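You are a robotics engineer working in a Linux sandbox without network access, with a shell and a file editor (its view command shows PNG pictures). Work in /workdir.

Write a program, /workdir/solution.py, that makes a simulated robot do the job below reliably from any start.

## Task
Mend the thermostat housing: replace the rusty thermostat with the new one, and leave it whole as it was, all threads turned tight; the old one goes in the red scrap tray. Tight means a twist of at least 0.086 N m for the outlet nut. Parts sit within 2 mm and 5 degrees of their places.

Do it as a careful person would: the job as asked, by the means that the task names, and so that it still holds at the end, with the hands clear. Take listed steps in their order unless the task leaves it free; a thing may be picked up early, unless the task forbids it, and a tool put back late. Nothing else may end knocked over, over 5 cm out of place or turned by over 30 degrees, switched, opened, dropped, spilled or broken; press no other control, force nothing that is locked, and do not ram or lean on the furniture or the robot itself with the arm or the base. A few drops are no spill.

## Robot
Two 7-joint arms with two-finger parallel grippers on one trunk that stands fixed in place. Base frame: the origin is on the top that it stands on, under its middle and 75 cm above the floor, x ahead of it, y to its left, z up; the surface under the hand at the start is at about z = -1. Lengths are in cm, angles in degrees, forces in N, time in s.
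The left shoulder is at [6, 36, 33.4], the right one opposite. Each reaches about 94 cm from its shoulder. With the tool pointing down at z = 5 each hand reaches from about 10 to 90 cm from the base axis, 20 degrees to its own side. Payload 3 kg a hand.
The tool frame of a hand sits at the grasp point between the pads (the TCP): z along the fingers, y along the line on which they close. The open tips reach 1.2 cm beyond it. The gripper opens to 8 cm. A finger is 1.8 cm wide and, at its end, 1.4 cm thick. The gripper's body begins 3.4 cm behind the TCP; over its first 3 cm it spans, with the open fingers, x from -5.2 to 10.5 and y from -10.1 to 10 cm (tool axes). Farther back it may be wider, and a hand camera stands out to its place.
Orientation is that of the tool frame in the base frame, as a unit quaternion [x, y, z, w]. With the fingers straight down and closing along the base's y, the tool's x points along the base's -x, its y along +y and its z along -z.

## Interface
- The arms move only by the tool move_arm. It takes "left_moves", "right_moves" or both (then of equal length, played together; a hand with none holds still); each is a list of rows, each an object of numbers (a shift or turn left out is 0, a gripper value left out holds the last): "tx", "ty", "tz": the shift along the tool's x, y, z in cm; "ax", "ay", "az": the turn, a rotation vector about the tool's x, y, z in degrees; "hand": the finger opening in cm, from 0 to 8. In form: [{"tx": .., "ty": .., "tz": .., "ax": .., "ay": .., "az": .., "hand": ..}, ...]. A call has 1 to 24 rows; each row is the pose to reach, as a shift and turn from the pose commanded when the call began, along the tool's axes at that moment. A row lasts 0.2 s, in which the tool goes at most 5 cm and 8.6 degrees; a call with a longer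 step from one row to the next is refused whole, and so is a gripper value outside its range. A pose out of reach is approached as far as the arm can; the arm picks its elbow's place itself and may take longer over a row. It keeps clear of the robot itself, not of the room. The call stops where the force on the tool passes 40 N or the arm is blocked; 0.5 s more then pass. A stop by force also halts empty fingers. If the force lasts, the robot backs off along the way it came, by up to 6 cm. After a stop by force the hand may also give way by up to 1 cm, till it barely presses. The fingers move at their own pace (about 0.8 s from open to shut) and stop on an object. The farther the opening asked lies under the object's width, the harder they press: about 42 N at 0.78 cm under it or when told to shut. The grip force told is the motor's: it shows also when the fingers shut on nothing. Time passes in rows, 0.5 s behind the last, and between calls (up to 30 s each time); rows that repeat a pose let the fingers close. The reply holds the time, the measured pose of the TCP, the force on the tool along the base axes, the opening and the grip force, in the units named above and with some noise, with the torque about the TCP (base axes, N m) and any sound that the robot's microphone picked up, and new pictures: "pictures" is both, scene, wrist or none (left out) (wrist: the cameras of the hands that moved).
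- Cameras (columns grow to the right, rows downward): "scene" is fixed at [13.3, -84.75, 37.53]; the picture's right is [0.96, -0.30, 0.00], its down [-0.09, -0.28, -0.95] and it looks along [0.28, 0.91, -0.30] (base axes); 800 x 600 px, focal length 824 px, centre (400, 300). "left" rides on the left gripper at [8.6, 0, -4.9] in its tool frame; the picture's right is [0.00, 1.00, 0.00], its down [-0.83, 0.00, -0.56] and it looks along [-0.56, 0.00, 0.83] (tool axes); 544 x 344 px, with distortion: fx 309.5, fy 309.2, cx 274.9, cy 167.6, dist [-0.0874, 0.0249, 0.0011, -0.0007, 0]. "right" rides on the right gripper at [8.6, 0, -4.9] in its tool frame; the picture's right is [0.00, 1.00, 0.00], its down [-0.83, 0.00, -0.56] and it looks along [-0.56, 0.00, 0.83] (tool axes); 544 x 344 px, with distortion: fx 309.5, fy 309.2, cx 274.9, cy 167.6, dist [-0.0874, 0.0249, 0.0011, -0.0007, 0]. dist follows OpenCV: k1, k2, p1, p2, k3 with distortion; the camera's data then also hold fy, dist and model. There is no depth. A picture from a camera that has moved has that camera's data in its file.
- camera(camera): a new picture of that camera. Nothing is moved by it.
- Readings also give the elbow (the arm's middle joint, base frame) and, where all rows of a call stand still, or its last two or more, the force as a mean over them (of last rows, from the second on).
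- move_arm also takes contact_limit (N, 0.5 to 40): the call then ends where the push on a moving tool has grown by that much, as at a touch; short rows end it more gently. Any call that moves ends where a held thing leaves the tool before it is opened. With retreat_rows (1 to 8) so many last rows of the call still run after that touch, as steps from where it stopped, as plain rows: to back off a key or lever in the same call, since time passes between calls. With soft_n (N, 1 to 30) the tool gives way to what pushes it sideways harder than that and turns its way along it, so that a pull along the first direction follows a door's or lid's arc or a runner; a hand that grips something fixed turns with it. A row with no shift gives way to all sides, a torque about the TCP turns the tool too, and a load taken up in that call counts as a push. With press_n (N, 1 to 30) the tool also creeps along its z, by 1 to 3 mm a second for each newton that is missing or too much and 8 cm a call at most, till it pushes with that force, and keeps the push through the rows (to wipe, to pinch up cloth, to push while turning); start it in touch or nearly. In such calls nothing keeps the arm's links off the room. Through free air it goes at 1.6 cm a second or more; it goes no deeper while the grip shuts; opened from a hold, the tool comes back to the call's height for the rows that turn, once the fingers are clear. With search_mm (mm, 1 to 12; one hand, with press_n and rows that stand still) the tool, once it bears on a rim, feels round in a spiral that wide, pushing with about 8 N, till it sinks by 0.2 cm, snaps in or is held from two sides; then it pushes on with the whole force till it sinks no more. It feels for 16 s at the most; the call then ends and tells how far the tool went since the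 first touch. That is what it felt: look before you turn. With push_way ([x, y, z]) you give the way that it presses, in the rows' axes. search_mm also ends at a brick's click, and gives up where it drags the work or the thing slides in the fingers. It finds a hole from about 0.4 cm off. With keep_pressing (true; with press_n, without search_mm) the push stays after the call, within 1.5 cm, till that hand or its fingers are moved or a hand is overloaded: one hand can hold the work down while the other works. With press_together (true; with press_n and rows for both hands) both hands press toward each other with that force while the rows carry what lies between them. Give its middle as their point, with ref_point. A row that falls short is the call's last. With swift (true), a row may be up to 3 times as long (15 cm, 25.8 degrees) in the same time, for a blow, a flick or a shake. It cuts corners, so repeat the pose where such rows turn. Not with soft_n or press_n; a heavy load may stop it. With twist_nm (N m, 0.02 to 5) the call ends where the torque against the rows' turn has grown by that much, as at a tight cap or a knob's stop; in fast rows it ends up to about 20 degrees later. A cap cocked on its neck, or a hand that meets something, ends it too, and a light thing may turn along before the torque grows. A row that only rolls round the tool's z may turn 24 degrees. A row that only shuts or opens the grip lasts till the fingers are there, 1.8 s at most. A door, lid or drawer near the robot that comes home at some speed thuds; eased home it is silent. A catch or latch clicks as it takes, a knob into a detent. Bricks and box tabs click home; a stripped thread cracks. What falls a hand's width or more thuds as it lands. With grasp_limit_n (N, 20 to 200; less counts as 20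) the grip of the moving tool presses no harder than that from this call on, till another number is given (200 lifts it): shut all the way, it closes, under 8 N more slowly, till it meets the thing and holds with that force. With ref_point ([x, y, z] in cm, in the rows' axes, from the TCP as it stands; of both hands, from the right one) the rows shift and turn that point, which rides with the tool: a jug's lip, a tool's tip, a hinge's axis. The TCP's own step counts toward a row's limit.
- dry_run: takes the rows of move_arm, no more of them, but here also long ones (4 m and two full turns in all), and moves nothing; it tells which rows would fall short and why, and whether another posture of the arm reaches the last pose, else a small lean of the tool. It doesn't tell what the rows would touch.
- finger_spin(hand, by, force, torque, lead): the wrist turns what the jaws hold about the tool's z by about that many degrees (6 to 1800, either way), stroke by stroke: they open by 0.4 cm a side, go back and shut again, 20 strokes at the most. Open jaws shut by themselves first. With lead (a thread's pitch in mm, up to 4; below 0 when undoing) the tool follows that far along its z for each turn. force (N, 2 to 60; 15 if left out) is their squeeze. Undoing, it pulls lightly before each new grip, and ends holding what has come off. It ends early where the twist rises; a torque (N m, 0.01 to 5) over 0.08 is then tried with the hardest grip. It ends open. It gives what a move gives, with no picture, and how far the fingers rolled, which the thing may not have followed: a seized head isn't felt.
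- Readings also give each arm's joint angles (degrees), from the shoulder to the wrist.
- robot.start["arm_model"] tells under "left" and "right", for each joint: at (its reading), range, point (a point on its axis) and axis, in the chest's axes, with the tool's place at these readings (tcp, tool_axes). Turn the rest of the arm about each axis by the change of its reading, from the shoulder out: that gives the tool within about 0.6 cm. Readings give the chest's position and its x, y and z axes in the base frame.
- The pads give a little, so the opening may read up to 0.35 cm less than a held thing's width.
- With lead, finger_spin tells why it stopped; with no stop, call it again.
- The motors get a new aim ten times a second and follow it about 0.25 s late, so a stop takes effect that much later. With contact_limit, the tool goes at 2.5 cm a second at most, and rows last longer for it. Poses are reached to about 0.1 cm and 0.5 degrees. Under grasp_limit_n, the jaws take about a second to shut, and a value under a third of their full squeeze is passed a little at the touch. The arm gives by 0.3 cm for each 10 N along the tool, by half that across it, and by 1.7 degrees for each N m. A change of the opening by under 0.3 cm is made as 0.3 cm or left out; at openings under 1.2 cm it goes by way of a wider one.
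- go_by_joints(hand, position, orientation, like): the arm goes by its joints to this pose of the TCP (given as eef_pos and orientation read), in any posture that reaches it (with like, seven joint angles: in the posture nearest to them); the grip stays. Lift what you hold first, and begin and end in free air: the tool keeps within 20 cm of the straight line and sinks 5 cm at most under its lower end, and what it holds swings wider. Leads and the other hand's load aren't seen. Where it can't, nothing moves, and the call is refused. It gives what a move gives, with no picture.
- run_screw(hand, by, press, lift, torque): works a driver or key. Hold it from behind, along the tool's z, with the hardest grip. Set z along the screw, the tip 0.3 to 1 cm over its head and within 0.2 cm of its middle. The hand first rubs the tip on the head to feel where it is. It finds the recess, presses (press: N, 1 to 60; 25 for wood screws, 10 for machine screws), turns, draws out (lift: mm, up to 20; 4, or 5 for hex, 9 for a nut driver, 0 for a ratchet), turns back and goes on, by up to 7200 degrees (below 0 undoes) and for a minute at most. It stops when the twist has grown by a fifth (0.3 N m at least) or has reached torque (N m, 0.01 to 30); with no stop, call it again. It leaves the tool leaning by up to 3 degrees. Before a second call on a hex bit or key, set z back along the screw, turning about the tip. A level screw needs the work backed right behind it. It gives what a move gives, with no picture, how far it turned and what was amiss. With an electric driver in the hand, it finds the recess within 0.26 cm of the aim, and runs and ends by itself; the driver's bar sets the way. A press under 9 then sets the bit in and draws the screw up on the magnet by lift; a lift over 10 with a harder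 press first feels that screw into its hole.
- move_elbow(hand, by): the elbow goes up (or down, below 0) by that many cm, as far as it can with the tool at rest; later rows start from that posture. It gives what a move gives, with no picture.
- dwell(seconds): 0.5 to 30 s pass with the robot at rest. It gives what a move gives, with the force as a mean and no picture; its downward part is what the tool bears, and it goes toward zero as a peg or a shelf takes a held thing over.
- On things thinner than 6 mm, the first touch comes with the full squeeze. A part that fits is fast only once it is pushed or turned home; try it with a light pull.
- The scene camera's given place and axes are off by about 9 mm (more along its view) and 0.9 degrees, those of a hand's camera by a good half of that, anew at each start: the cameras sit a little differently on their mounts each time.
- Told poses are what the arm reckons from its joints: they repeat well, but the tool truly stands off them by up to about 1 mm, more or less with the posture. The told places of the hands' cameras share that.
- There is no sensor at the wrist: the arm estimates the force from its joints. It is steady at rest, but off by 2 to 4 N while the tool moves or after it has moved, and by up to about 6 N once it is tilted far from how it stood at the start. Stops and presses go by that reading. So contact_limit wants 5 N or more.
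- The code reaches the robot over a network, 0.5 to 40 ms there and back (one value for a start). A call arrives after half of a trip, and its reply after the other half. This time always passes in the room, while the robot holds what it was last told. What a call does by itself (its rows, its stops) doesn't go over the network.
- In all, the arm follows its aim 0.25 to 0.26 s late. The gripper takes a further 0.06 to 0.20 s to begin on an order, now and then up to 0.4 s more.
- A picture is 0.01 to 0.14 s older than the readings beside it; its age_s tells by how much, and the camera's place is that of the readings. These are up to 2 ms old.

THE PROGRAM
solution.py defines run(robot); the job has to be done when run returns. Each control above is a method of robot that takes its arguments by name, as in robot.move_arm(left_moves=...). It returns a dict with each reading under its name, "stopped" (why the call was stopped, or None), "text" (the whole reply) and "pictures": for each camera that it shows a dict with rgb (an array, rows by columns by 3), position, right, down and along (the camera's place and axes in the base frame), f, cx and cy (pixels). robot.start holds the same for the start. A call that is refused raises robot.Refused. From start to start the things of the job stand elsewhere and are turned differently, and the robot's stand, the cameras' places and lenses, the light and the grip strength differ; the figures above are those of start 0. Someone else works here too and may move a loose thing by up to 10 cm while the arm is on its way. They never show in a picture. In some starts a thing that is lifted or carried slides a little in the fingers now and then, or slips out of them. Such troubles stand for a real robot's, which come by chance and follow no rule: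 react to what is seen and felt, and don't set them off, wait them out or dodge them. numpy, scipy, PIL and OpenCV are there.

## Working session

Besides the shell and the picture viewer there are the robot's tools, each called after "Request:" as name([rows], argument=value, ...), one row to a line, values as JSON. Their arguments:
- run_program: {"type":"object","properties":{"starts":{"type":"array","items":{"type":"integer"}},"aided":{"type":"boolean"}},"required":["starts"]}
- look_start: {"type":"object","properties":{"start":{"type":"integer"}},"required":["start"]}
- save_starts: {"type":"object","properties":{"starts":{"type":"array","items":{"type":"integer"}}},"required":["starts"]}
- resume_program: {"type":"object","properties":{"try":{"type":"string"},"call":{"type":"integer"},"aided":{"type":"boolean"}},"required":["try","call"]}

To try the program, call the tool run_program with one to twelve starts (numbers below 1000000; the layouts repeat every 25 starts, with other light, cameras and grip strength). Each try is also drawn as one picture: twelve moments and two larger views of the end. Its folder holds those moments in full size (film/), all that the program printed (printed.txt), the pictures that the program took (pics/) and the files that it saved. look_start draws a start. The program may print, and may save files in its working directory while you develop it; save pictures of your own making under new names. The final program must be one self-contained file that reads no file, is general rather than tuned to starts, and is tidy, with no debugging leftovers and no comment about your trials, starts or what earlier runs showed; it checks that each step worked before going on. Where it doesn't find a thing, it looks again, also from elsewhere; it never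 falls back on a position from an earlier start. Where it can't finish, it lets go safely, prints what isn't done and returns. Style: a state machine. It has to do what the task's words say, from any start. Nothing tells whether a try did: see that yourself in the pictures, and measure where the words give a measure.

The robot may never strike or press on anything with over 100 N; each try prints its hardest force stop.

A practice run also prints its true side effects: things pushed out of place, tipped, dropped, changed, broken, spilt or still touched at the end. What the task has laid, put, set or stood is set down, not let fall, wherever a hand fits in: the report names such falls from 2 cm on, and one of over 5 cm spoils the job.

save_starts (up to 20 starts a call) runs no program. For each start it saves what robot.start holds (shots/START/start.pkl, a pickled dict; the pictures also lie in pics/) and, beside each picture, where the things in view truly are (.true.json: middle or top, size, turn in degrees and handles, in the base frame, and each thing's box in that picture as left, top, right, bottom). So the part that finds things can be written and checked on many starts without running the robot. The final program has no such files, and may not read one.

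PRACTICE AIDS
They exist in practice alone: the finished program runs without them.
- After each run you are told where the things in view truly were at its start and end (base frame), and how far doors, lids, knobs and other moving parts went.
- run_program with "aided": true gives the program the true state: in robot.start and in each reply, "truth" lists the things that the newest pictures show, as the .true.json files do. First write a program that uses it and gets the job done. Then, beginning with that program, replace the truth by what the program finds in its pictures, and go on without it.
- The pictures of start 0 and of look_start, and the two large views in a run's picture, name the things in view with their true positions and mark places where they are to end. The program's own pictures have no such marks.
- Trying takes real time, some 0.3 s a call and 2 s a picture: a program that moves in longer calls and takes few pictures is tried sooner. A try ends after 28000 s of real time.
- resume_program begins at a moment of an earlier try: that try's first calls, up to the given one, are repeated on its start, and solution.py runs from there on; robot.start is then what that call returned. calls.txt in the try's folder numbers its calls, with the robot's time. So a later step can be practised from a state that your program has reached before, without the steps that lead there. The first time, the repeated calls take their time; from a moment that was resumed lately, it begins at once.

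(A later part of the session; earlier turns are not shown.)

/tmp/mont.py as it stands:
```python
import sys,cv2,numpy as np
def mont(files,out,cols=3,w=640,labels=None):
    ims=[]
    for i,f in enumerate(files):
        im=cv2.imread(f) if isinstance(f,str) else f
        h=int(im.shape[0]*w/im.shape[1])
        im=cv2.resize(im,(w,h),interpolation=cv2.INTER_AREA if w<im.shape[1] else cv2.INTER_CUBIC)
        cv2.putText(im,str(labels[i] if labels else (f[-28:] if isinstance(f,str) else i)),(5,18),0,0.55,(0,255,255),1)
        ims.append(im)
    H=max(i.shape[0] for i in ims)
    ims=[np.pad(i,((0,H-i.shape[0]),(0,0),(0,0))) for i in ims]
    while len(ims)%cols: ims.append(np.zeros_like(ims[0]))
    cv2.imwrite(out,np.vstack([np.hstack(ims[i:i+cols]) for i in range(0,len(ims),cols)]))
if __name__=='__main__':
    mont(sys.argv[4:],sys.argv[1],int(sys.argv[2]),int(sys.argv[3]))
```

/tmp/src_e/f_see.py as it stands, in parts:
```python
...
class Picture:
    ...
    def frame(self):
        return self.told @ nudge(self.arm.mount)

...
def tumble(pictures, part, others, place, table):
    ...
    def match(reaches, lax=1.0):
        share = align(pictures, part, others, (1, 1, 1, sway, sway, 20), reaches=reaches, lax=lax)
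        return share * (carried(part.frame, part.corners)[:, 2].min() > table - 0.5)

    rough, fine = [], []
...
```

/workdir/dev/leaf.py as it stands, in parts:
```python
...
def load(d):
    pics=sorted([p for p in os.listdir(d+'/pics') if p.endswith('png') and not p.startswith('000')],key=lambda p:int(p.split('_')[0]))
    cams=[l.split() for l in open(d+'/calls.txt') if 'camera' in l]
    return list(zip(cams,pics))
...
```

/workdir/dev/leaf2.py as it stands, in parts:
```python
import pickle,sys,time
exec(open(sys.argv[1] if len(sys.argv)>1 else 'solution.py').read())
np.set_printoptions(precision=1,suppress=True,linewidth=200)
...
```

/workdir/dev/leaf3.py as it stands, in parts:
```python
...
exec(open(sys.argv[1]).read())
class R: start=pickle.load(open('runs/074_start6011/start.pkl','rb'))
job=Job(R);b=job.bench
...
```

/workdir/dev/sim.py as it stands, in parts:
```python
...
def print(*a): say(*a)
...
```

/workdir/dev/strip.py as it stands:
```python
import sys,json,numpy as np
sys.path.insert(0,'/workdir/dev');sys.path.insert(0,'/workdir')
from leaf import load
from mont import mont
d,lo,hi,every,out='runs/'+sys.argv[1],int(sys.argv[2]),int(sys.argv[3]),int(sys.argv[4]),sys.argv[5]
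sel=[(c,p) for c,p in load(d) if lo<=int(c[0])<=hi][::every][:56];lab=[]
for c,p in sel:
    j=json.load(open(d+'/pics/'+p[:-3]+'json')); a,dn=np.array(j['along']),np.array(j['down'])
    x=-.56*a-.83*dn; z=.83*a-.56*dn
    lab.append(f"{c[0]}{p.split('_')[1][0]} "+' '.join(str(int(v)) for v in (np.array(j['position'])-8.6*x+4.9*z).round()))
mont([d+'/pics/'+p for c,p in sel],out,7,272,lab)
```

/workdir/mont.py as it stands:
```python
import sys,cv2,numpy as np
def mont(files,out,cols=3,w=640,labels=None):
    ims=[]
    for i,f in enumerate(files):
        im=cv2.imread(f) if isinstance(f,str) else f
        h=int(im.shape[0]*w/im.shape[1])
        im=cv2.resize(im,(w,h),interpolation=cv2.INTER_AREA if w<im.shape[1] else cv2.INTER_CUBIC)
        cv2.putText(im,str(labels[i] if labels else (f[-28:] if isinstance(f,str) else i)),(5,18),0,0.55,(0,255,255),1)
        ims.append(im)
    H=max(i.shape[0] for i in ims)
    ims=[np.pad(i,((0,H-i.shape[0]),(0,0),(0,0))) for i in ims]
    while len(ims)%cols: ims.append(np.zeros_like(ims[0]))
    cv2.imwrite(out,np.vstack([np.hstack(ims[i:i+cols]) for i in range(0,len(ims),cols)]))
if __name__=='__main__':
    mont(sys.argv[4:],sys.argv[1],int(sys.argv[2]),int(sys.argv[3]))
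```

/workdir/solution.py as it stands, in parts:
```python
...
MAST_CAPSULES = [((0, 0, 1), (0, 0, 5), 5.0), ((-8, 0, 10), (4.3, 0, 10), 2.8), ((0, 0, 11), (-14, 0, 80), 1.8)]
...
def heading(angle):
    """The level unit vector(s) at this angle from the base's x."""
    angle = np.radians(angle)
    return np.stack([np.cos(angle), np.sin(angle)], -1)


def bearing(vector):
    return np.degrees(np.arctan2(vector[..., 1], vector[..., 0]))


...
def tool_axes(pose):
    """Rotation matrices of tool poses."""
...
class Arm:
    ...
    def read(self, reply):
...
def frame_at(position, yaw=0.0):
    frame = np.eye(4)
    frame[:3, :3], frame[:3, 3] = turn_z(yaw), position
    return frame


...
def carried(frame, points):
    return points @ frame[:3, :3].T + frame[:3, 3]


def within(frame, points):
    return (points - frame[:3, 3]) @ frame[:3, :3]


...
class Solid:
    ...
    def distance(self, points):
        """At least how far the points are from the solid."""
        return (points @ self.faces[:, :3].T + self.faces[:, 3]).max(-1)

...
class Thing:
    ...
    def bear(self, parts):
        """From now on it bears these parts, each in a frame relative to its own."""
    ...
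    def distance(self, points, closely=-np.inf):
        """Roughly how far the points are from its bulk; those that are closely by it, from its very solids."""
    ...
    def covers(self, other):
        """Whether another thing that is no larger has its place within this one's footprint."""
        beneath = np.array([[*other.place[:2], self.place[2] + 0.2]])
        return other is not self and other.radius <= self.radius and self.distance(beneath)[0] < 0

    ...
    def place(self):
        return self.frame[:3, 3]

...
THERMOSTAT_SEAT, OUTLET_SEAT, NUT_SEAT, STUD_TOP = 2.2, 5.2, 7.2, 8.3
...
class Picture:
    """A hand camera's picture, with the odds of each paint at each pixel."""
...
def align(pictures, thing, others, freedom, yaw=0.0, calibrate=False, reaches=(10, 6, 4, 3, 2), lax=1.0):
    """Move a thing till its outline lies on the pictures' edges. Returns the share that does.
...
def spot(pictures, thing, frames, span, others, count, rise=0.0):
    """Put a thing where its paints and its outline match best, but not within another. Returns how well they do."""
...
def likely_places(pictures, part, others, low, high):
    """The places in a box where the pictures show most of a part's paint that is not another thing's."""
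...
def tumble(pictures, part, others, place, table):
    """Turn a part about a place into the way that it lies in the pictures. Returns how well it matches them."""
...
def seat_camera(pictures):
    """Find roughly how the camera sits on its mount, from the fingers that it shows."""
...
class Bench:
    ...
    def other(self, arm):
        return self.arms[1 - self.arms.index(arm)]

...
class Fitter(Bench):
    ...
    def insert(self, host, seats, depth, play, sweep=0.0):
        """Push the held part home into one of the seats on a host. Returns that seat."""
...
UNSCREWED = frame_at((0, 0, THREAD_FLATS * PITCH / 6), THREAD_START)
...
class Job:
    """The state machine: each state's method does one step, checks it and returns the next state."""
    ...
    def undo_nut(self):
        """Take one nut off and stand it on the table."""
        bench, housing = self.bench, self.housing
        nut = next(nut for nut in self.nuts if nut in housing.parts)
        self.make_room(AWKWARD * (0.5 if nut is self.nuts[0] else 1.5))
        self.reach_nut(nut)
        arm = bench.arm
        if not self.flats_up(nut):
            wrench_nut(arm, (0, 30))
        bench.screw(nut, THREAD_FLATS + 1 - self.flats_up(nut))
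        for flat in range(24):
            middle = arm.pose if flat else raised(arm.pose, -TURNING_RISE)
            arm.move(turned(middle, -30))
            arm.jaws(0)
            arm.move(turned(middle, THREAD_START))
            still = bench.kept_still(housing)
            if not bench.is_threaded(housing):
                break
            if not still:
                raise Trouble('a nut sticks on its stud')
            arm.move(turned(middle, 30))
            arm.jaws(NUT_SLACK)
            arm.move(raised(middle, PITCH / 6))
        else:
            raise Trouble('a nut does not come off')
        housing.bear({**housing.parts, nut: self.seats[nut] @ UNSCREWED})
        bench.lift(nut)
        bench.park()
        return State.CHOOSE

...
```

```bash
cd /workdir && export OMP_NUM_THREADS=1 OPENBLAS_NUM_THREADS=1 && cat > dev/ghost.py <<'E'
import sys,json,types
sys.path.insert(0,'/workdir/dev')
from leaf import load
exec(open('solution.py').read())
cv2.setNumThreads(1);np.set_printoptions(precision=2,suppress=True,linewidth=200)
d='runs/075_start7015';files={int(c[0]):p for c,p in load(d)}
arm=types.SimpleNamespace(mount=np.zeros(6),table_colour=None)
def pics(*calls):
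    out=[]
    for c,g in zip(calls,(7,4,1.5)):
        j=json.load(open(f'{d}/pics/{files[c][:-3]}json'));j['rgb']=cv2.imread(f'{d}/pics/{files[c]}')[...,::-1].copy()
        yaw=bearing(np.array(j['right']))-90;f=np.eye(4);f[:3,:3]=tool_axes((0,0,0,yaw,0));f[:3,3]=j['position']-f[:3,:3]@(8.6,0,-4.9)
        arm.frame,arm.gap=f,g;out.append(Picture(j,arm,MAST_CAPSULES))
    return out
import pickle
class R: start=pickle.load(open('runs/074_start6011/start.pkl','rb'))
job=Job(R);H=job.housing;nut=job.nuts[0];H.bear({k:v for k,v in H.parts.items() if k is not nut});T=-.88
def report(name,calls,place,hint):
    P=pics(*calls)
    if not hint: place=likely_places(P,nut,[H],place-2.55,place+2.55)[0]
    s=tumble(P,nut,[H],place,T);c=carried(nut.frame,nut.corners.mean(0)[None])
    print(name,'share',round(s,2),'centre',c[0],'in housing',within(H.frame,c)[0],'lean',round(nut.lean),'dist',H.distance(c,np.inf),flush=True)
if sys.argv[1]=='a':
    P=pics(220,225,230);seat_camera(P)
    print(spot(P,H,[frame_at((24,-12,T),y) for y in range(0,360,10)],(8,8),[],8,.5),align(P,H,[],(1,1,0,0,0,5),calibrate=True,reaches=(16,10,6,4,3,2,2)),H.place,H.yaw)
    report('hint',(220,225,230),H.place+(0,0,OUTLET_SEAT),True)
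    L=likely_places(pics(188,193,198),nut,[H],np.array((39,10,T))-(22,22,.85),np.array((39,10,T))+(22,22,15));print(L[:4])
    for p in L[1:4]:
        if np.linalg.norm((p-H.place)[:2])<10: report('third',(252,257,262),p,False)
    report('hex',(252,257,262),carried(H.frame,np.array((*4*heading(60),2.8))),False)
else:
    P=pics(362,367,372);seat_camera(P)
    print(spot(P,H,[frame_at((46,19,T),y) for y in range(0,360,10)],(8,8),[],8,.5),align(P,H,[],(1,1,0,0,0,5),calibrate=True,reaches=(16,10,6,4,3,2,2)),H.place,H.yaw)
    report('real',(423,428,433),np.array((39.7,19.3,-.3)),False)
    print('covers',H.covers(nut),H.distance(np.array([[*nut.place[:2],H.place[2]+.2]])),H.distance(np.array([[*nut.place[:2],H.place[2]+.2]]),9))
E
python dev/ghost.py a > /tmp/ga.txt 2>&1 & python dev/ghost.py b; wait; cat /tmp/ga.txt; python dev/strip.py 075_start7015 423 800 1 view/m.png
```

```text
0.16138659350303336 0.33544303797468356 [46.68 20.25  0.42] 17.16634651826763
real share 0.45 centre [38.4  20.24  0.98] in housing [-7.91  2.43  0.56] lean 0 dist [1.88]
covers False [0.41] [2.13]
0.08992709928614571 0.8065494238932687 [ 24.16 -11.92  -1.16] 23.41271682916541
hint share 0.0 centre [ 24.16 -11.92   4.04] in housing [0.  0.  5.2] lean 0 dist [-0.17]
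[[39.4  10.13 -0.9 ]
 [24.19 -7.85  2.7 ]
 [36.91 -3.7  12.65]
 [34.98 15.66 11.27]]
third share 1.0 centre [24.98 -8.14  1.92] in housing [2.25 3.14 3.08] lean 116 dist [-0.51]
hex share 0.0 centre [24.79 -7.96  1.69] in housing [2.15 3.38 2.85] lean 62 dist [-0.6]
```

View /workdir/view/m.png

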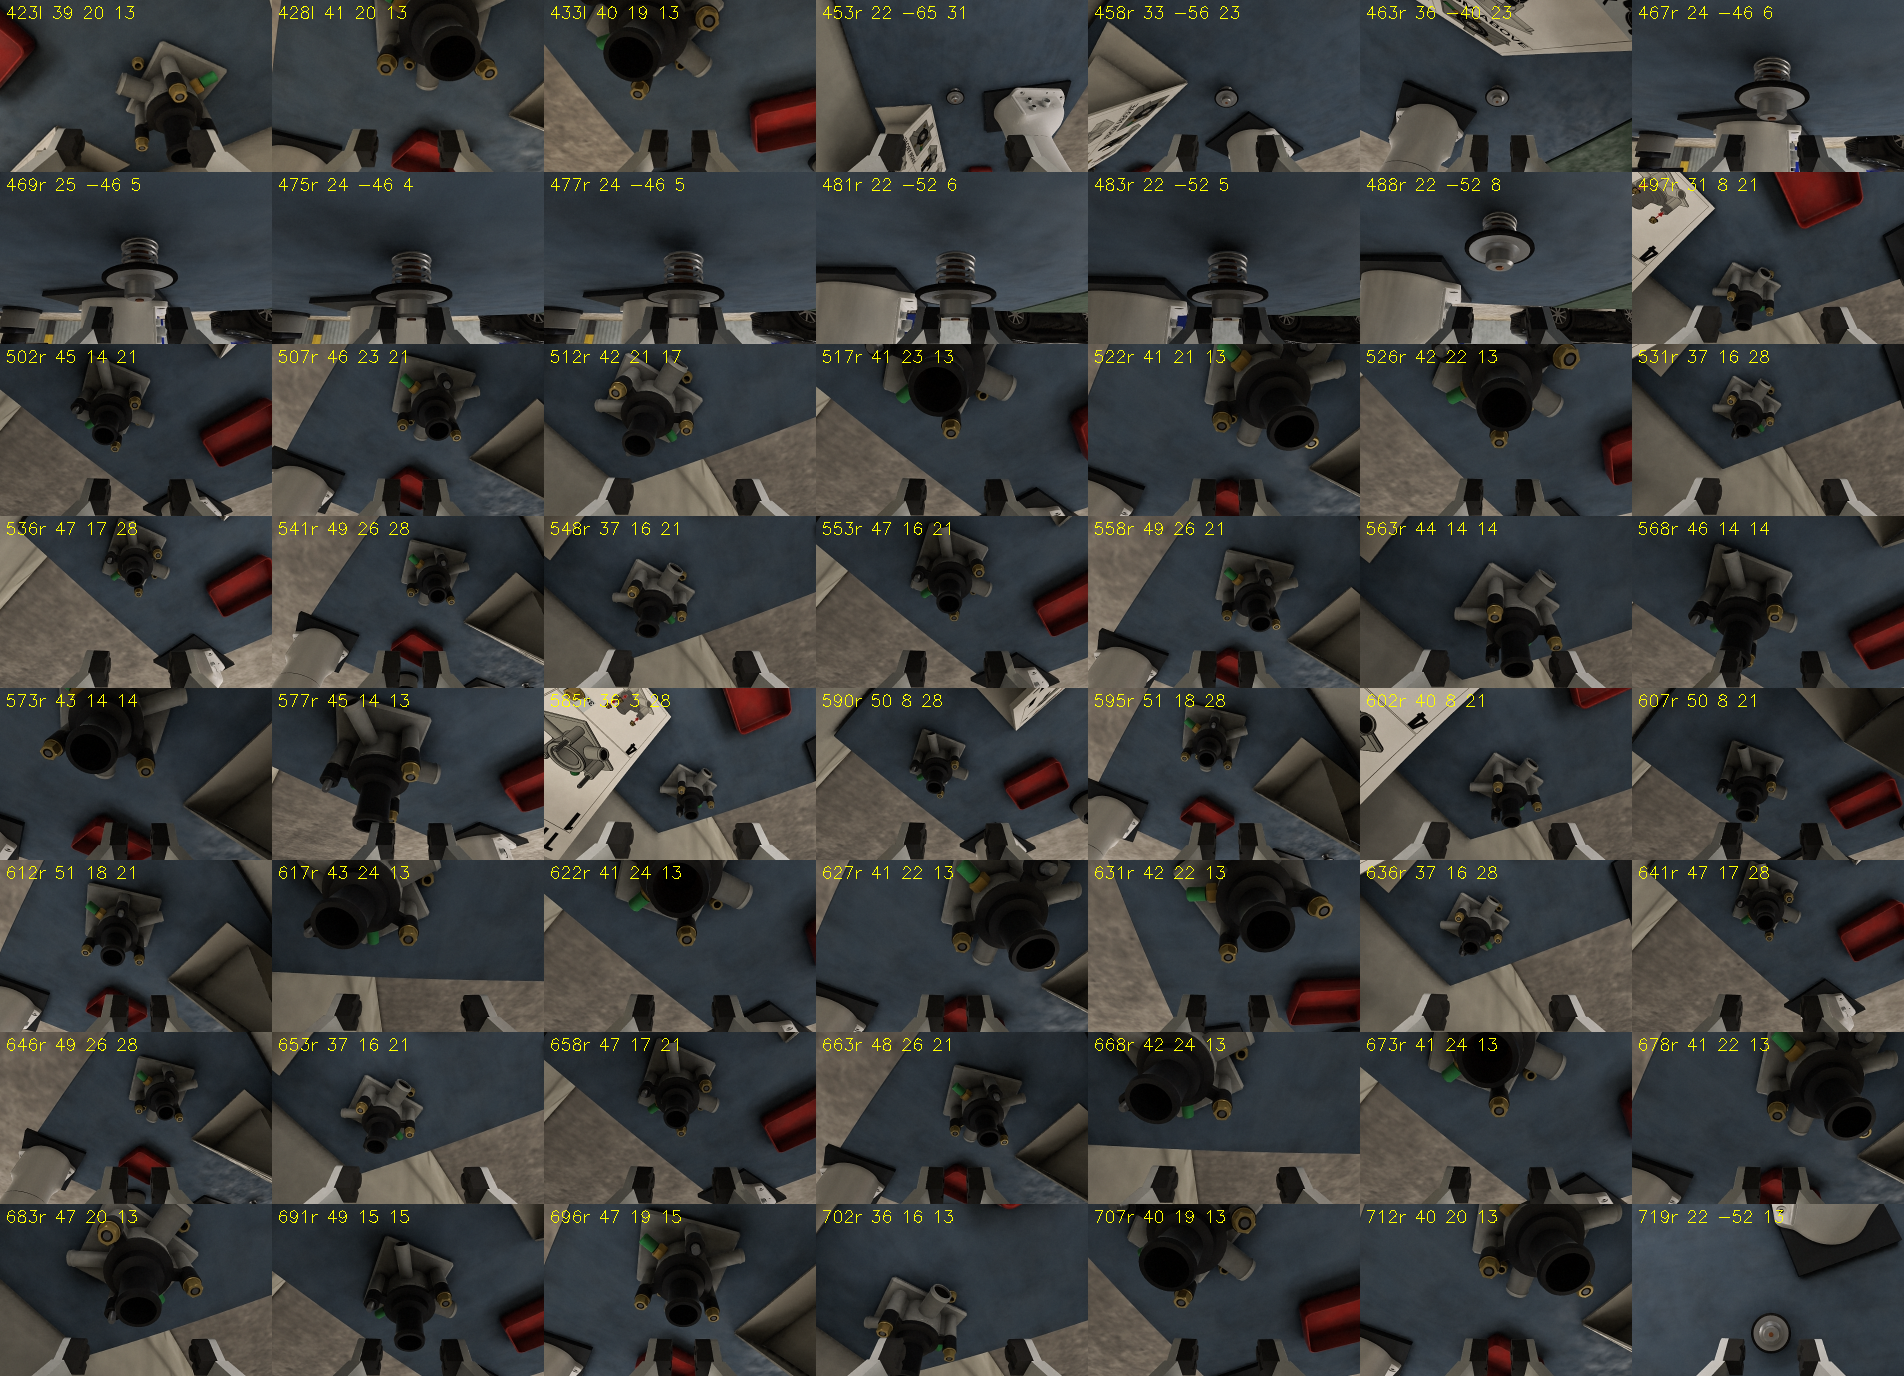

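```bash
cd /workdir && export OMP_NUM_THREADS=1 OPENBLAS_NUM_THREADS=1 && python - <<'E'
p='src/f_see.py'
s=open(p).read()
a="""        return share * (carried(part.frame, part.corners)[:, 2].min() > table - 0.5)
"""
b="""        corners = carried(part.frame, part.corners)
        buried = not part.wide and any(other.distance(corners.mean(0)[None], np.inf)[0] < 0 for other in others)
        return share * (corners[:, 2].min() > table - 0.5 and not buried)
"""
assert s.count(a)==1
open(p,'w').write(s.replace(a,b))
p='dev/ghost.py'
s=open(p).read()
s=s.replace("    report('hex',","    report('real fallen nut',(148,153,158),np.array((33,10,-.3)),False)\n    f=H.frame@job.seats[nut]@UNSCREWED;print('nut resting on a stud: dist',H.distance(carried(f,nut.corners).mean(0)[None],np.inf))\n    report('hex',")
open(p,'w').write(s)
E
./build.sh final && cp solution.py /tmp/final_f.py && awk 'length>120' solution.py; python dev/ghost.py a
```

```text
2033 solution.py
0.08992709928614571 0.8065494238932687 [ 24.16 -11.92  -1.16] 23.41271682916541
hint share 0.0 centre [ 24.16 -11.92   4.04] in housing [0.  0.  5.2] lean 0 dist [-0.17]
[[39.4  10.13 -0.9 ]
 [24.19 -7.85  2.7 ]
 [36.91 -3.7  12.65]
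 [34.98 15.66 11.27]]
third share 0.0 centre [24.73 -8.21  1.41] in housing [1.99 3.18 2.56] lean 13 dist [-0.45]
real fallen nut share 0.89 centre [33.36 10.09 -0.36] in housing [17.19 16.54  0.8 ] lean 96 dist [9.62]
nut resting on a stud: dist [0.03]
hex share 0.0 centre [24.77 -8.11  1.42] in housing [2.07 3.25 2.58] lean 10 dist [-0.55]
```

```bash
cd /workdir && grep -n "def tumble" -A60 src/f_see.py | head -100; cat build.sh; cmp solution.py /tmp/final_f.py && echo same
```

```text
262:def tumble(pictures, part, others, place, table):
263-    """Turn a part about a place into the way that it lies in the pictures. Returns how well it matches them."""
264-    place = (*place[:2], max(place[2], table + 0.4 * part.radius))
265-    leans, sway = (range(0, 181, 30), 20) if part.wide or place[2] > table + 1.5 else (NUT_RESTS, 2)
266-
267-    def match(reaches, lax=1.0):
268-        share = align(pictures, part, others, (1, 1, 1, sway, sway, 20), reaches=reaches, lax=lax)
269-        corners = carried(part.frame, part.corners)
270-        buried = not part.wide and any(other.distance(corners.mean(0)[None], np.inf)[0] < 0 for other in others)
271-        return share * (corners[:, 2].min() > table - 0.5 and not buried)
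272-
273-    rough, fine = [], []
274-    for lean, roll in product(leans, range(0, part.period, 30)):
275-        for way in np.linspace(0, 360, max(1, round(12 * heading(lean)[1])), endpoint=False):
276-            turn = frame_at(place, way) @ nudge([0, 0, 0, 0, np.radians(lean), 0]) @ frame_at(0, roll)
277-            part.frame = turn @ frame_at(-part.corners.mean(0))
278-            rough.append((match((16, 10, 6, 4)), part.frame))
279-    for _, part.frame in sorted(rough, key=lambda result: -result[0])[:10]:
280-        fine.append((match((6, 4, 3, 2, 2), lax=0.35), part.frame))
281-    _, part.frame = max(fine, key=lambda result: result[0])
282-    return match([2])
283-
284-
285-def seat_camera(pictures):
286-    """Find roughly how the camera sits on its mount, from the fingers that it shows."""
287-    arm, fingers = pictures[0].arm, pictures[0].fingers
288-    shifts = np.mgrid[-1.4:1.5:0.1, -1.4:1.5:0.1, -2.4:2.5:0.15].reshape(3, -1).T
289-    points, steps, paints = pictures[0].outline(fingers, [], 12)
290-    scores = np.zeros(len(shifts))
291-    for point, step, paint in zip(points, steps, paints):
292-        moved = point - shifts @ pictures[0].frame[:3, :3].T
293-        where = np.float32(pictures[0].pixels(np.stack([moved - 3 * step, moved + 3 * step])))
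294-        for picture in pictures:
295-            inside, outside = cv2.remap(picture.odds[paint], where, None, cv2.INTER_LINEAR, None, cv2.BORDER_REPLICATE)
296-            scores += inside * (1.2 - outside)
297-    arm.mount = np.r_[arm.mount[:3] + shifts[scores.argmax()], np.zeros(3)]
#!/bin/bash
# build.sh [final | RUN CALL [patch.py]]
cd /workdir
if [ "$1" = final ]; then cat src/*.py > solution.py
else cat src/*.py dev/log.py $3 > solution.py
  [ -n "$2" ] && sed -i "s/^RESUME = None/RESUME = ('$1', $2)/" solution.py
fi
python -c "exec(open('solution.py').read())" && wc -l solution.py
same
```

```bash
cd /workdir && sed -i 's/np.inf)\[0\] < 0 for other in others)/np.inf)[0] < -0.2 for other in others)/' src/f_see.py && ./build.sh final && diff solution.py /tmp/final_f.py; awk 'length>120' solution.py | wc -l; cp solution.py /tmp/final_g.py
```

```text
2033 solution.py
799c799
<         buried = not part.wide and any(other.distance(corners.mean(0)[None], np.inf)[0] < -0.2 for other in others)
---
>         buried = not part.wide and any(other.distance(corners.mean(0)[None], np.inf)[0] < 0 for other in others)
0
```

Request:
run_program(starts=[8015,8023,8001,8002,8003,8004,8009,8012,8013,8014,8016,8019])

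```text
start 8015: the program ran to its end; ended at 1517 s after 941 calls; force stops 0; side effects: none; picture: runs/076_start8015/film.png
truly, at the start (base frame, cm): thermostat housing middle [9.4, -20.1, 3.6], turned -67.0 degrees; new thermostat middle [24.4, -46.2, 1.6], turned -147.0 degrees; water outlet middle [11.0, -18.9, 7.7], turned -67.0 degrees; outlet nut middle [14.4, -17.5, 7.2], turned -67.0 degrees; outlet nut middle [5.8, -16.4, 7.2], turned -67.0 degrees; outlet nut middle [9.2, -24.4, 7.2], turned -67.0 degrees; rusty thermostat middle [9.8, -19.4, 3.8], turned -67.0 degrees; scrap top [21.1, 7.2, -0.1], turned -102.0 degrees; leaflet middle [44.1, -22.3, 12.8], turned -95.0 degrees
truly, at the end (base frame, cm): thermostat housing middle [9.4, -19.9, 3.6], turned -67.0 degrees; new thermostat middle [9.8, -19.3, 3.8], turned 74.0 degrees; water outlet middle [10.9, -18.8, 7.7], turned -67.0 degrees; outlet nut middle [14.4, -17.3, 7.2], turned 110.0 degrees; outlet nut middle [5.8, -16.3, 7.2], turned -141.0 degrees; outlet nut middle [9.2, -24.3, 7.2], turned -130.0 degrees; rusty thermostat middle [20.2, 5.1, 2.0], turned -32.0 degrees; scrap top [21.1, 7.2, -0.1], turned -102.0 degrees; red scrap tray middle [21.1, 7.2, 1.0], turned -102.0 degrees; leaflet middle [44.1, -22.3, 12.8], turned -95.0 degrees
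Done. Twists of the nuts: 0.14 N m, 0.20 N m, 0.14 N m

start 8023: the program ran to its end; ended at 812 s after 572 calls; force stops 0; side effects: none; picture: runs/076_start8023/film.png
truly, at the start (base frame, cm): thermostat housing middle [16.5, 10.7, 3.7], turned 119.0 degrees; new thermostat middle [-1.4, 19.8, 1.7], turned 123.0 degrees; water outlet middle [15.1, 9.4, 7.8], turned 119.0 degrees; outlet nut middle [11.8, 7.5, 7.3], turned 119.0 degrees; outlet nut middle [20.4, 7.4, 7.3], turned 119.0 degrees; outlet nut middle [16.2, 15.0, 7.3], turned 119.0 degrees
truly, at the end (base frame, cm): thermostat housing middle [25.5, 15.3, 3.7], turned 91.0 degrees; new thermostat middle [24.9, 14.8, 3.9], turned -31.0 degrees; water outlet middle [20.7, -8.1, 2.6], turned 90.0 degrees; outlet nut middle [26.1, -1.0, 0.1], turned -90.0 degrees; outlet nut middle [20.0, 1.1, 0.1], turned 150.0 degrees; outlet nut middle [30.0, 30.0, 0.1], turned -150.0 degrees; rusty thermostat middle [5.3, -13.6, 2.1], turned 117.0 degrees; scrap top [3.3, -13.8, 0.0], turned -173.0 degrees; cylinder head middle [16.7, 117.3, 6.8], turned 88.0 degrees
UNDO_NUT: something stands where the housing was to go
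FIT_OUTLET: row 1 steps farther than a row can; nothing moved
RECOVER: row 1 steps farther than a row can; nothing moved
RECOVER: row 1 steps farther than a row can; nothing moved
RECOVER: row 1 steps farther than a row can; nothing moved
RECOVER: row 1 steps farther than a row can; nothing moved
RECOVER: row 1 steps farther than a row can; nothing moved
RECOVER: row 1 steps farther than a row can; nothing moved
RECOVER: row 1 steps farther than a row can; nothing moved
RECOVER: row 1 steps farther than a row can; nothing moved
Not done: refitting the outlet, tightening the nuts, putting the housing back

start 8001: the program ran to its end; ended at 1487 s after 920 calls; force stops 0; side effects: none; picture: runs/076_start8001/film.png
truly, at the start (base frame, cm): thermostat housing middle [20.0, -12.0, 4.1], turned -72.0 degrees; new thermostat middle [33.2, -25.9, 2.0], turned 172.0 degrees; water outlet middle [21.6, -11.0, 8.1], turned -72.0 degrees; outlet nut middle [25.2, -9.8, 7.7], turned -72.0 degrees; outlet nut middle [16.7, -8.1, 7.7], turned -72.0 degrees; outlet nut middle [19.5, -16.3, 7.7], turned -72.0 degrees; scrap top [15.0, 21.2, 0.3], turned -80.0 degrees; leaflet middle [50.0, -8.7, 13.2], turned -75.0 degrees
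truly, at the end (base frame, cm): thermostat housing middle [19.9, -12.0, 4.1], turned -71.0 degrees; new thermostat middle [20.4, -11.3, 4.2], turned 168.0 degrees; water outlet middle [21.6, -10.9, 8.1], turned -71.0 degrees; outlet nut middle [25.1, -9.7, 7.7], turned 47.0 degrees; outlet nut middle [16.6, -8.1, 7.7], turned 138.0 degrees; outlet nut middle [19.4, -16.2, 7.7], turned 167.0 degrees; rusty thermostat middle [15.6, 19.3, 2.4], turned -150.0 degrees; scrap top [15.0, 21.2, 0.3], turned -80.0 degrees; leaflet middle [50.0, -8.7, 13.2], turned -75.0 degrees
Done. Twists of the nuts: 0.13 N m, 0.29 N m, 0.22 N m

start 8002: the program ran to its end; ended at 1523 s after 988 calls; force stops 0; side effects: none; picture: runs/076_start8002/film.png
truly, at the start (base frame, cm): thermostat housing middle [19.2, -11.5, 3.4], turned -105.0 degrees; new thermostat middle [22.9, -30.5, 1.3], turned 130.0 degrees; water outlet middle [21.1, -11.6, 7.4], turned -105.0 degrees; outlet nut middle [24.7, -12.6, 6.9], turned -105.0 degrees; outlet nut middle [18.6, -6.4, 6.9], turned -105.0 degrees; outlet nut middle [16.3, -14.8, 6.9], turned -105.0 degrees; scrap top [19.8, 11.5, -0.4], turned -87.0 degrees; leaflet middle [47.7, -26.1, 12.5], turned -80.0 degrees; red scrap tray middle [19.8, 11.5, 0.7], turned -87.0 degrees
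truly, at the end (base frame, cm): thermostat housing middle [19.1, -11.3, 3.4], turned -106.0 degrees; new thermostat middle [19.8, -11.0, 3.5], turned 84.0 degrees; water outlet middle [21.1, -11.4, 7.4], turned -106.0 degrees; outlet nut middle [24.6, -12.4, 7.0], turned 12.0 degrees; outlet nut middle [18.6, -6.2, 7.0], turned -139.0 degrees; outlet nut middle [16.2, -14.5, 7.0], turned 11.0 degrees; rusty thermostat middle [19.9, 9.4, 1.7], turned -98.0 degrees; scrap top [19.7, 11.5, -0.4], turned -87.0 degrees; red scrap tray middle [19.7, 11.5, 0.7], turned -87.0 degrees; leaflet middle [47.7, -26.1, 12.5], turned -80.0 degrees
UNDO_NUT: the left arm stopped: stopped in row 12 (left hand): the held thing left the tool; the commanded pose is now the measured one
RECOVER: the nut has slipped out of the fingers
REMOVE_OUTLET: the left arm stopped: stopped in row 4 (left hand): the held thing left the tool; the commanded pose is now the measured one
RECOVER: the outlet has slipped out of the fingers
Done. Twists of the nuts: 0.16 N m, 0.27 N m, 0.15 N m

start 8003: the program ran to its end; ended at 1402 s after 895 calls; force stops 0; side effects: none; picture: runs/076_start8003/film.png
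truly, at the start (base frame, cm): thermostat housing middle [11.6, 15.7, 3.7], turned -48.0 degrees; new thermostat middle [16.4, -3.9, 1.7], turned -3.0 degrees; water outlet middle [12.7, 17.3, 7.8], turned -48.0 degrees; outlet nut middle [15.5, 19.8, 7.3], turned -48.0 degrees; outlet nut middle [7.1, 18.1, 7.3], turned -48.0 degrees; outlet nut middle [12.8, 11.6, 7.3], turned -48.0 degrees; rusty thermostat middle [11.8, 16.5, 3.9], turned -48.0 degrees; scrap top [25.7, 36.3, 0.0], turned -96.0 degrees; leaflet middle [51.0, 16.9, 12.9], turned -84.0 degrees; red scrap tray middle [25.7, 36.3, 1.1], turned -96.0 degrees
truly, at the end (base frame, cm): thermostat housing middle [11.6, 15.8, 3.7], turned -48.0 degrees; new thermostat middle [11.8, 16.6, 3.9], turned -18.0 degrees; water outlet middle [12.7, 17.3, 7.8], turned -48.0 degrees; outlet nut middle [15.5, 19.8, 7.3], turned -50.0 degrees; outlet nut middle [7.0, 18.1, 7.3], turned 62.0 degrees; outlet nut middle [12.8, 11.6, 7.3], turned 69.0 degrees; rusty thermostat middle [25.5, 34.4, 2.1], turned -86.0 degrees; scrap top [25.7, 36.3, 0.0], turned -96.0 degrees; leaflet middle [51.0, 16.9, 12.9], turned -84.0 degrees
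Done. Twists of the nuts: 0.17 N m, 0.17 N m, 0.18 N m

start 8004: the program ran to its end; ended at 1736 s after 1171 calls; force stops 0; side effects: none; picture: runs/076_start8004/film.png
truly, at the start (base frame, cm): thermostat housing middle [21.7, -21.9, 3.9], turned -59.0 degrees; new thermostat middle [27.1, -37.0, 1.8], turned 109.0 degrees; water outlet middle [23.1, -20.6, 7.9], turned -59.0 degrees; outlet nut middle [26.3, -18.6, 7.5], turned -59.0 degrees; outlet nut middle [17.7, -18.8, 7.5], turned -59.0 degrees; outlet nut middle [22.1, -26.2, 7.5], turned -59.0 degrees; scrap top [17.6, 10.2, 0.1], turned -77.0 degrees; leaflet middle [43.4, -2.7, 13.0], turned -66.0 degrees
truly, at the end (base frame, cm): thermostat housing middle [21.7, -21.9, 3.9], turned -59.0 degrees; water outlet middle [23.1, -20.6, 7.9], turned -59.0 degrees; outlet nut middle [26.3, -18.6, 7.5], turned 26.0 degrees; outlet nut middle [17.7, -18.8, 7.5], turned 60.0 degrees; outlet nut middle [22.2, -26.2, 7.5], turned 103.0 degrees; rusty thermostat middle [18.0, 8.1, 2.2], turned 90.0 degrees; scrap top [17.6, 10.2, 0.1], turned -77.0 degrees; leaflet middle [43.4, -2.7, 13.0], turned -66.0 degrees; red scrap tray middle [17.6, 10.2, 1.2], turned -77.0 degrees
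UNDO_NUT: the left arm stopped: stopped in row 16 (left hand): the held thing left the tool; the commanded pose is now the measured one
RECOVER: the nut has slipped out of the fingers
FIT_NEW: the left arm stopped: stopped in row 5 (left hand): the held thing left the tool; the commanded pose is now the measured one
RECOVER: the new thermostat has slipped out of the fingers
STAND_UP: the new thermostat was put down askew
Done. Twists of the nuts: 0.11 N m, 0.15 N m, 0.17 N m

start 8009: the program ran to its end; ended at 1359 s after 833 calls; force stops 0; side effects: none; picture: runs/076_start8009/film.png
truly, at the start (base frame, cm): thermostat housing middle [21.9, -11.5, 3.4], turned -99.0 degrees; new thermostat middle [9.5, -22.5, 1.3], turned -90.0 degrees; water outlet middle [23.8, -11.3, 7.4], turned -99.0 degrees; outlet nut middle [27.6, -11.9, 7.0], turned -99.0 degrees; outlet nut middle [20.8, -6.5, 7.0], turned -99.0 degrees; outlet nut middle [19.5, -15.1, 7.0], turned -99.0 degrees; rusty thermostat middle [22.6, -11.2, 3.5], turned -99.0 degrees; scrap top [24.8, 16.0, -0.4], turned -99.0 degrees; leaflet middle [48.5, -13.6, 12.5], turned -91.0 degrees
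truly, at the end (base frame, cm): thermostat housing middle [22.1, -11.3, 3.4], turned -97.0 degrees; new thermostat middle [22.8, -10.9, 3.5], turned -158.0 degrees; water outlet middle [24.0, -11.0, 7.4], turned -97.0 degrees; outlet nut middle [27.8, -11.6, 7.0], turned 21.0 degrees; outlet nut middle [20.9, -6.3, 7.0], turned 18.0 degrees; outlet nut middle [19.8, -14.9, 7.0], turned 140.0 degrees; rusty thermostat middle [24.5, 13.9, 1.7], turned 11.0 degrees; scrap top [24.8, 16.0, -0.4], turned -99.0 degrees; leaflet middle [48.5, -13.6, 12.5], turned -91.0 degrees; red scrap tray middle [24.8, 16.0, 0.7], turned -99.0 degrees
Done. Twists of the nuts: 0.19 N m, 0.28 N m, 0.18 N m

start 8012: the program ran to its end; ended at 1504 s after 928 calls; force stops 0; side effects: none; picture: runs/076_start8012/film.png
truly, at the start (base frame, cm): thermostat housing middle [8.2, 16.5, 3.4], turned -68.0 degrees; new thermostat middle [11.5, -7.4, 1.3], turned 20.0 degrees; water outlet middle [9.8, 17.6, 7.4], turned -68.0 degrees; outlet nut middle [13.3, 19.0, 7.0], turned -68.0 degrees; outlet nut middle [4.7, 20.2, 7.0], turned -68.0 degrees; outlet nut middle [8.0, 12.2, 7.0], turned -68.0 degrees; rusty thermostat middle [8.6, 17.2, 3.5], turned -68.0 degrees; leaflet middle [49.6, 22.5, 12.5], turned -104.0 degrees; red scrap tray middle [24.6, 41.8, 0.7], turned -98.0 degrees
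truly, at the end (base frame, cm): thermostat housing middle [8.2, 16.6, 3.4], turned -68.0 degrees; new thermostat middle [8.7, 17.2, 3.5], turned 2.0 degrees; water outlet middle [9.7, 17.7, 7.4], turned -68.0 degrees; outlet nut middle [13.3, 19.1, 7.0], turned 46.0 degrees; outlet nut middle [4.7, 20.3, 7.0], turned 47.0 degrees; outlet nut middle [8.0, 12.3, 7.0], turned 48.0 degrees; rusty thermostat middle [24.0, 40.1, 1.7], turned -88.0 degrees; scrap top [24.6, 41.8, -0.4], turned -98.0 degrees; leaflet middle [49.6, 22.5, 12.5], turned -104.0 degrees
Done. Twists of the nuts: 0.23 N m, 0.21 N m, 0.11 N m

start 8013: the program ran to its end; ended at 2076 s after 958 calls; force stops 0; side effects: none; picture: runs/076_start8013/film.png
truly, at the start (base frame, cm): thermostat housing middle [19.3, 17.7, 3.4], turned 43.0 degrees; new thermostat middle [0.6, 16.2, 1.3], turned 59.0 degrees; water outlet middle [17.7, 18.7, 7.4], turned 43.0 degrees; outlet nut middle [17.0, 13.1, 7.0], turned 43.0 degrees; outlet nut middle [23.4, 18.9, 7.0], turned 43.0 degrees; scrap top [10.4, -11.9, -0.4], turned 91.0 degrees
truly, at the end (base frame, cm): thermostat housing middle [19.3, 17.8, 3.4], turned 43.0 degrees; new thermostat middle [18.5, 18.0, 3.5], turned 113.0 degrees; water outlet middle [17.8, 18.8, 7.4], turned 43.0 degrees; outlet nut middle [15.2, 21.6, 7.0], turned -137.0 degrees; outlet nut middle [17.1, 13.2, 7.0], turned 101.0 degrees; outlet nut middle [23.4, 19.1, 7.0], turned 161.0 degrees; rusty thermostat middle [11.0, -10.3, 1.7], turned 120.0 degrees; scrap top [10.4, -11.9, -0.4], turned 91.0 degrees; red scrap tray middle [10.4, -11.9, 0.7], turned 91.0 degrees
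Done. Twists of the nuts: 0.22 N m, 0.20 N m, 0.13 N m

start 8014: the program ran to its end; ended at 1455 s after 911 calls; force stops 0; side effects: none; picture: runs/076_start8014/film.png
truly, at the start (base frame, cm): thermostat housing middle [15.5, -17.3, 3.4], turned -125.0 degrees; new thermostat middle [32.4, -11.2, 1.3], turned 113.0 degrees; water outlet middle [17.2, -18.0, 7.4], turned -125.0 degrees; outlet nut middle [20.4, -20.2, 7.0], turned -125.0 degrees; outlet nut middle [16.6, -12.3, 7.0], turned -125.0 degrees; outlet nut middle [11.7, -19.5, 7.0], turned -125.0 degrees; rusty thermostat middle [16.2, -17.3, 3.5], turned -125.0 degrees; scrap top [23.3, 26.6, -0.4], turned -94.0 degrees; leaflet middle [52.5, 8.3, 12.5], turned -91.0 degrees
truly, at the end (base frame, cm): thermostat housing middle [15.4, -17.4, 3.4], turned -124.0 degrees; new thermostat middle [16.3, -17.5, 3.5], turned 76.0 degrees; water outlet middle [17.2, -18.0, 7.4], turned -124.0 degrees; outlet nut middle [20.3, -20.2, 7.0], turned -68.0 degrees; outlet nut middle [16.6, -12.4, 7.0], turned 169.0 degrees; outlet nut middle [11.7, -19.6, 7.0], turned -7.0 degrees; rusty thermostat middle [23.1, 24.3, 1.7], turned 116.0 degrees; scrap top [23.3, 26.6, -0.4], turned -94.0 degrees; leaflet middle [52.5, 8.3, 12.5], turned -91.0 degrees
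Done. Twists of the nuts: 0.24 N m, 0.31 N m, 0.20 N m

start 8016: the program ran to its end; ended at 2220 s after 1105 calls; force stops 0; side effects: none; picture: runs/076_start8016/film.png
truly, at the start (base frame, cm): thermostat housing middle [18.0, -11.3, 4.0], turned -146.0 degrees; new thermostat middle [18.9, -29.1, 2.0], turned 17.0 degrees; water outlet middle [19.4, -12.6, 8.1], turned -146.0 degrees; outlet nut middle [21.5, -15.7, 7.6], turned -146.0 degrees; outlet nut middle [20.9, -7.1, 7.6], turned -146.0 degrees; outlet nut middle [13.7, -11.9, 7.6], turned -146.0 degrees; rusty thermostat middle [18.7, -11.6, 4.2], turned -146.0 degrees; scrap top [20.5, 8.0, 0.3], turned -93.0 degrees; leaflet middle [47.3, -20.4, 13.2], turned -91.0 degrees; red scrap tray middle [20.5, 8.0, 1.4], turned -93.0 degrees
truly, at the end (base frame, cm): thermostat housing middle [18.0, -11.2, 4.0], turned -145.0 degrees; new thermostat middle [18.8, -11.5, 4.2], turned 103.0 degrees; water outlet middle [19.4, -12.5, 8.1], turned -145.0 degrees; outlet nut middle [21.6, -15.6, 7.6], turned -26.0 degrees; outlet nut middle [20.9, -7.0, 7.6], turned -85.0 degrees; outlet nut middle [13.8, -11.9, 7.6], turned -27.0 degrees; rusty thermostat middle [20.2, 6.0, 2.4], turned -123.0 degrees; scrap top [20.5, 8.0, 0.3], turned -93.0 degrees; red scrap tray middle [20.5, 8.0, 1.4], turned -93.0 degrees; leaflet middle [47.3, -20.4, 13.2], turned -91.0 degrees
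Done. Twists of the nuts: 0.11 N m, 0.13 N m, 0.12 N m

start 8019: the program ran to its end; ended at 1622 s after 1101 calls; force stops 0; side effects: none; picture: runs/076_start8019/film.png
truly, at the start (base frame, cm): thermostat housing middle [16.3, 13.6, 3.6], turned -68.0 degrees; new thermostat middle [20.6, -4.9, 1.5], turned 59.0 degrees; water outlet middle [17.8, 14.7, 7.6], turned -68.0 degrees; outlet nut middle [21.4, 16.1, 7.2], turned -68.0 degrees; outlet nut middle [12.8, 17.4, 7.2], turned -68.0 degrees; outlet nut middle [16.0, 9.3, 7.2], turned -68.0 degrees; scrap top [27.3, 36.6, -0.2], turned -101.0 degrees; leaflet middle [48.7, -5.7, 12.7], turned -100.0 degrees; red scrap tray middle [27.3, 36.6, 0.9], turned -101.0 degrees
truly, at the end (base frame, cm): thermostat housing middle [16.2, 13.7, 3.6], turned -68.0 degrees; new thermostat middle [16.7, 14.4, 3.7], turned -157.0 degrees; water outlet middle [17.8, 14.9, 7.6], turned -68.0 degrees; outlet nut middle [21.3, 16.2, 7.2], turned 50.0 degrees; outlet nut middle [12.8, 17.4, 7.2], turned 48.0 degrees; outlet nut middle [16.0, 9.4, 7.2], turned 47.0 degrees; rusty thermostat middle [27.3, 34.7, 1.9], turned -18.0 degrees; scrap top [27.5, 36.6, -0.2], turned -101.0 degrees; leaflet middle [48.7, -5.7, 12.7], turned -100.0 degrees
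SCRAP_OLD: the right arm stopped: stopped in row 12 (right hand): the held thing left the tool; the commanded pose is now the measured one
RECOVER: the rusty thermostat has slipped out of the fingers
STAND_UP: the rusty thermostat was put down askew
FIT_NEW: the right arm stopped: stopped in row 5 (right hand): the held thing left the tool; the commanded pose is now the measured one
RECOVER: the new thermostat has slipped out of the fingers
Done. Twists of the nuts: 0.14 N m, 0.23 N m, 0.30 N m
```

```bash
cd /workdir && tail -30 runs/076_start8023/calls.txt | cut -c1-400; ls src; grep -n "def \|^class " src/g*.py | head -80
```

```text
533 799.0 s dry_run
534 799.0 s dry_run
535 799.0 s dry_run
536 799.1 s dry_run
537 799.1 s dry_run
538 799.1 s dry_run
539 799.1 s dry_run
540 799.1 s dry_run
541 800.0 s move_arm
542 800.8 s move_arm
543 800.8 s camera
544 801.1 s dry_run
545 801.1 s dry_run
546 801.1 s dry_run
547 801.1 s dry_run
548 801.2 s dry_run
549 801.2 s dry_run
550 801.2 s dry_run
551 801.2 s dry_run
552 801.2 s dry_run
553 801.3 s dry_run
554 801.3 s dry_run
555 802.2 s move_arm
556 804.1 s move_arm
557 804.8 s move_arm
558 805.7 s move_arm
559 807.1 s move_arm
560 807.8 s move_arm
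561 808.5 s move_arm
562 812.2 s go_by_joints
a_head.py
b_kin.py
c_arm.py
d_solid.py
e_parts.py
f_see.py
g_bench.py
h_hand.py
i_job.py
24:def detour(straight, place):
32:def routes(start, tasks, heights, skirted):
52:def shortfall(margins, least, wanted):
58:def view_tasks(place, yaws, heights):
64:class Bench:
67:    def __init__(self, robot, work, others):
77:    def other(self, arm):
80:    def host(self, part):
84:    def frame(self, part):
88:    def around(self, thing):
91:    def stands(self, thing):
96:    def detach(self, part):
108:    def miss(self, part):
113:    def lose(self, part, why):
118:    def crossing_heights(self, start, ends):
133:    def crowding(self, arm, poses, track, other_joints, opening, spare):
146:    def corner_cutting(self, centres, radii):
152:    def risk(self, ways):
162:    def rate(self, arm, tasks, opening=3.0, spare=None, afresh=True):
185:    def approach(self, tasks, opening=None, spare=None, extra=lambda arm: 0.0, limit=HOPELESS):
188:        def rated(arm, afresh):
208:    def travel(self, way, opening):
218:    def withdraw(self):
228:    def take_up(self, arm):
241:    def look(self, arm=None):
251:    def views(self, place, heights, spare=None):
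265:    def sees(self, thing, *pictures):
278:    def guesses(self, thing):
283:    def find(self, thing):
292:    def search(self, thing, hint):
309:    def close_views(self, thing, place):
312:    def sees_standing(self, thing, pictures):
317:    def sightings(self, part, pictures, low, high):
325:    def traces(self, part, pictures, hint):
340:    def calibrate(self, thing):
353:    def set_table(self, height):
360:    def cells(self):
363:    def overhang(self, points):
367:    def map_table(self, pictures, board):
377:    def free_places(self, thing, margin, near, count, apart):
```

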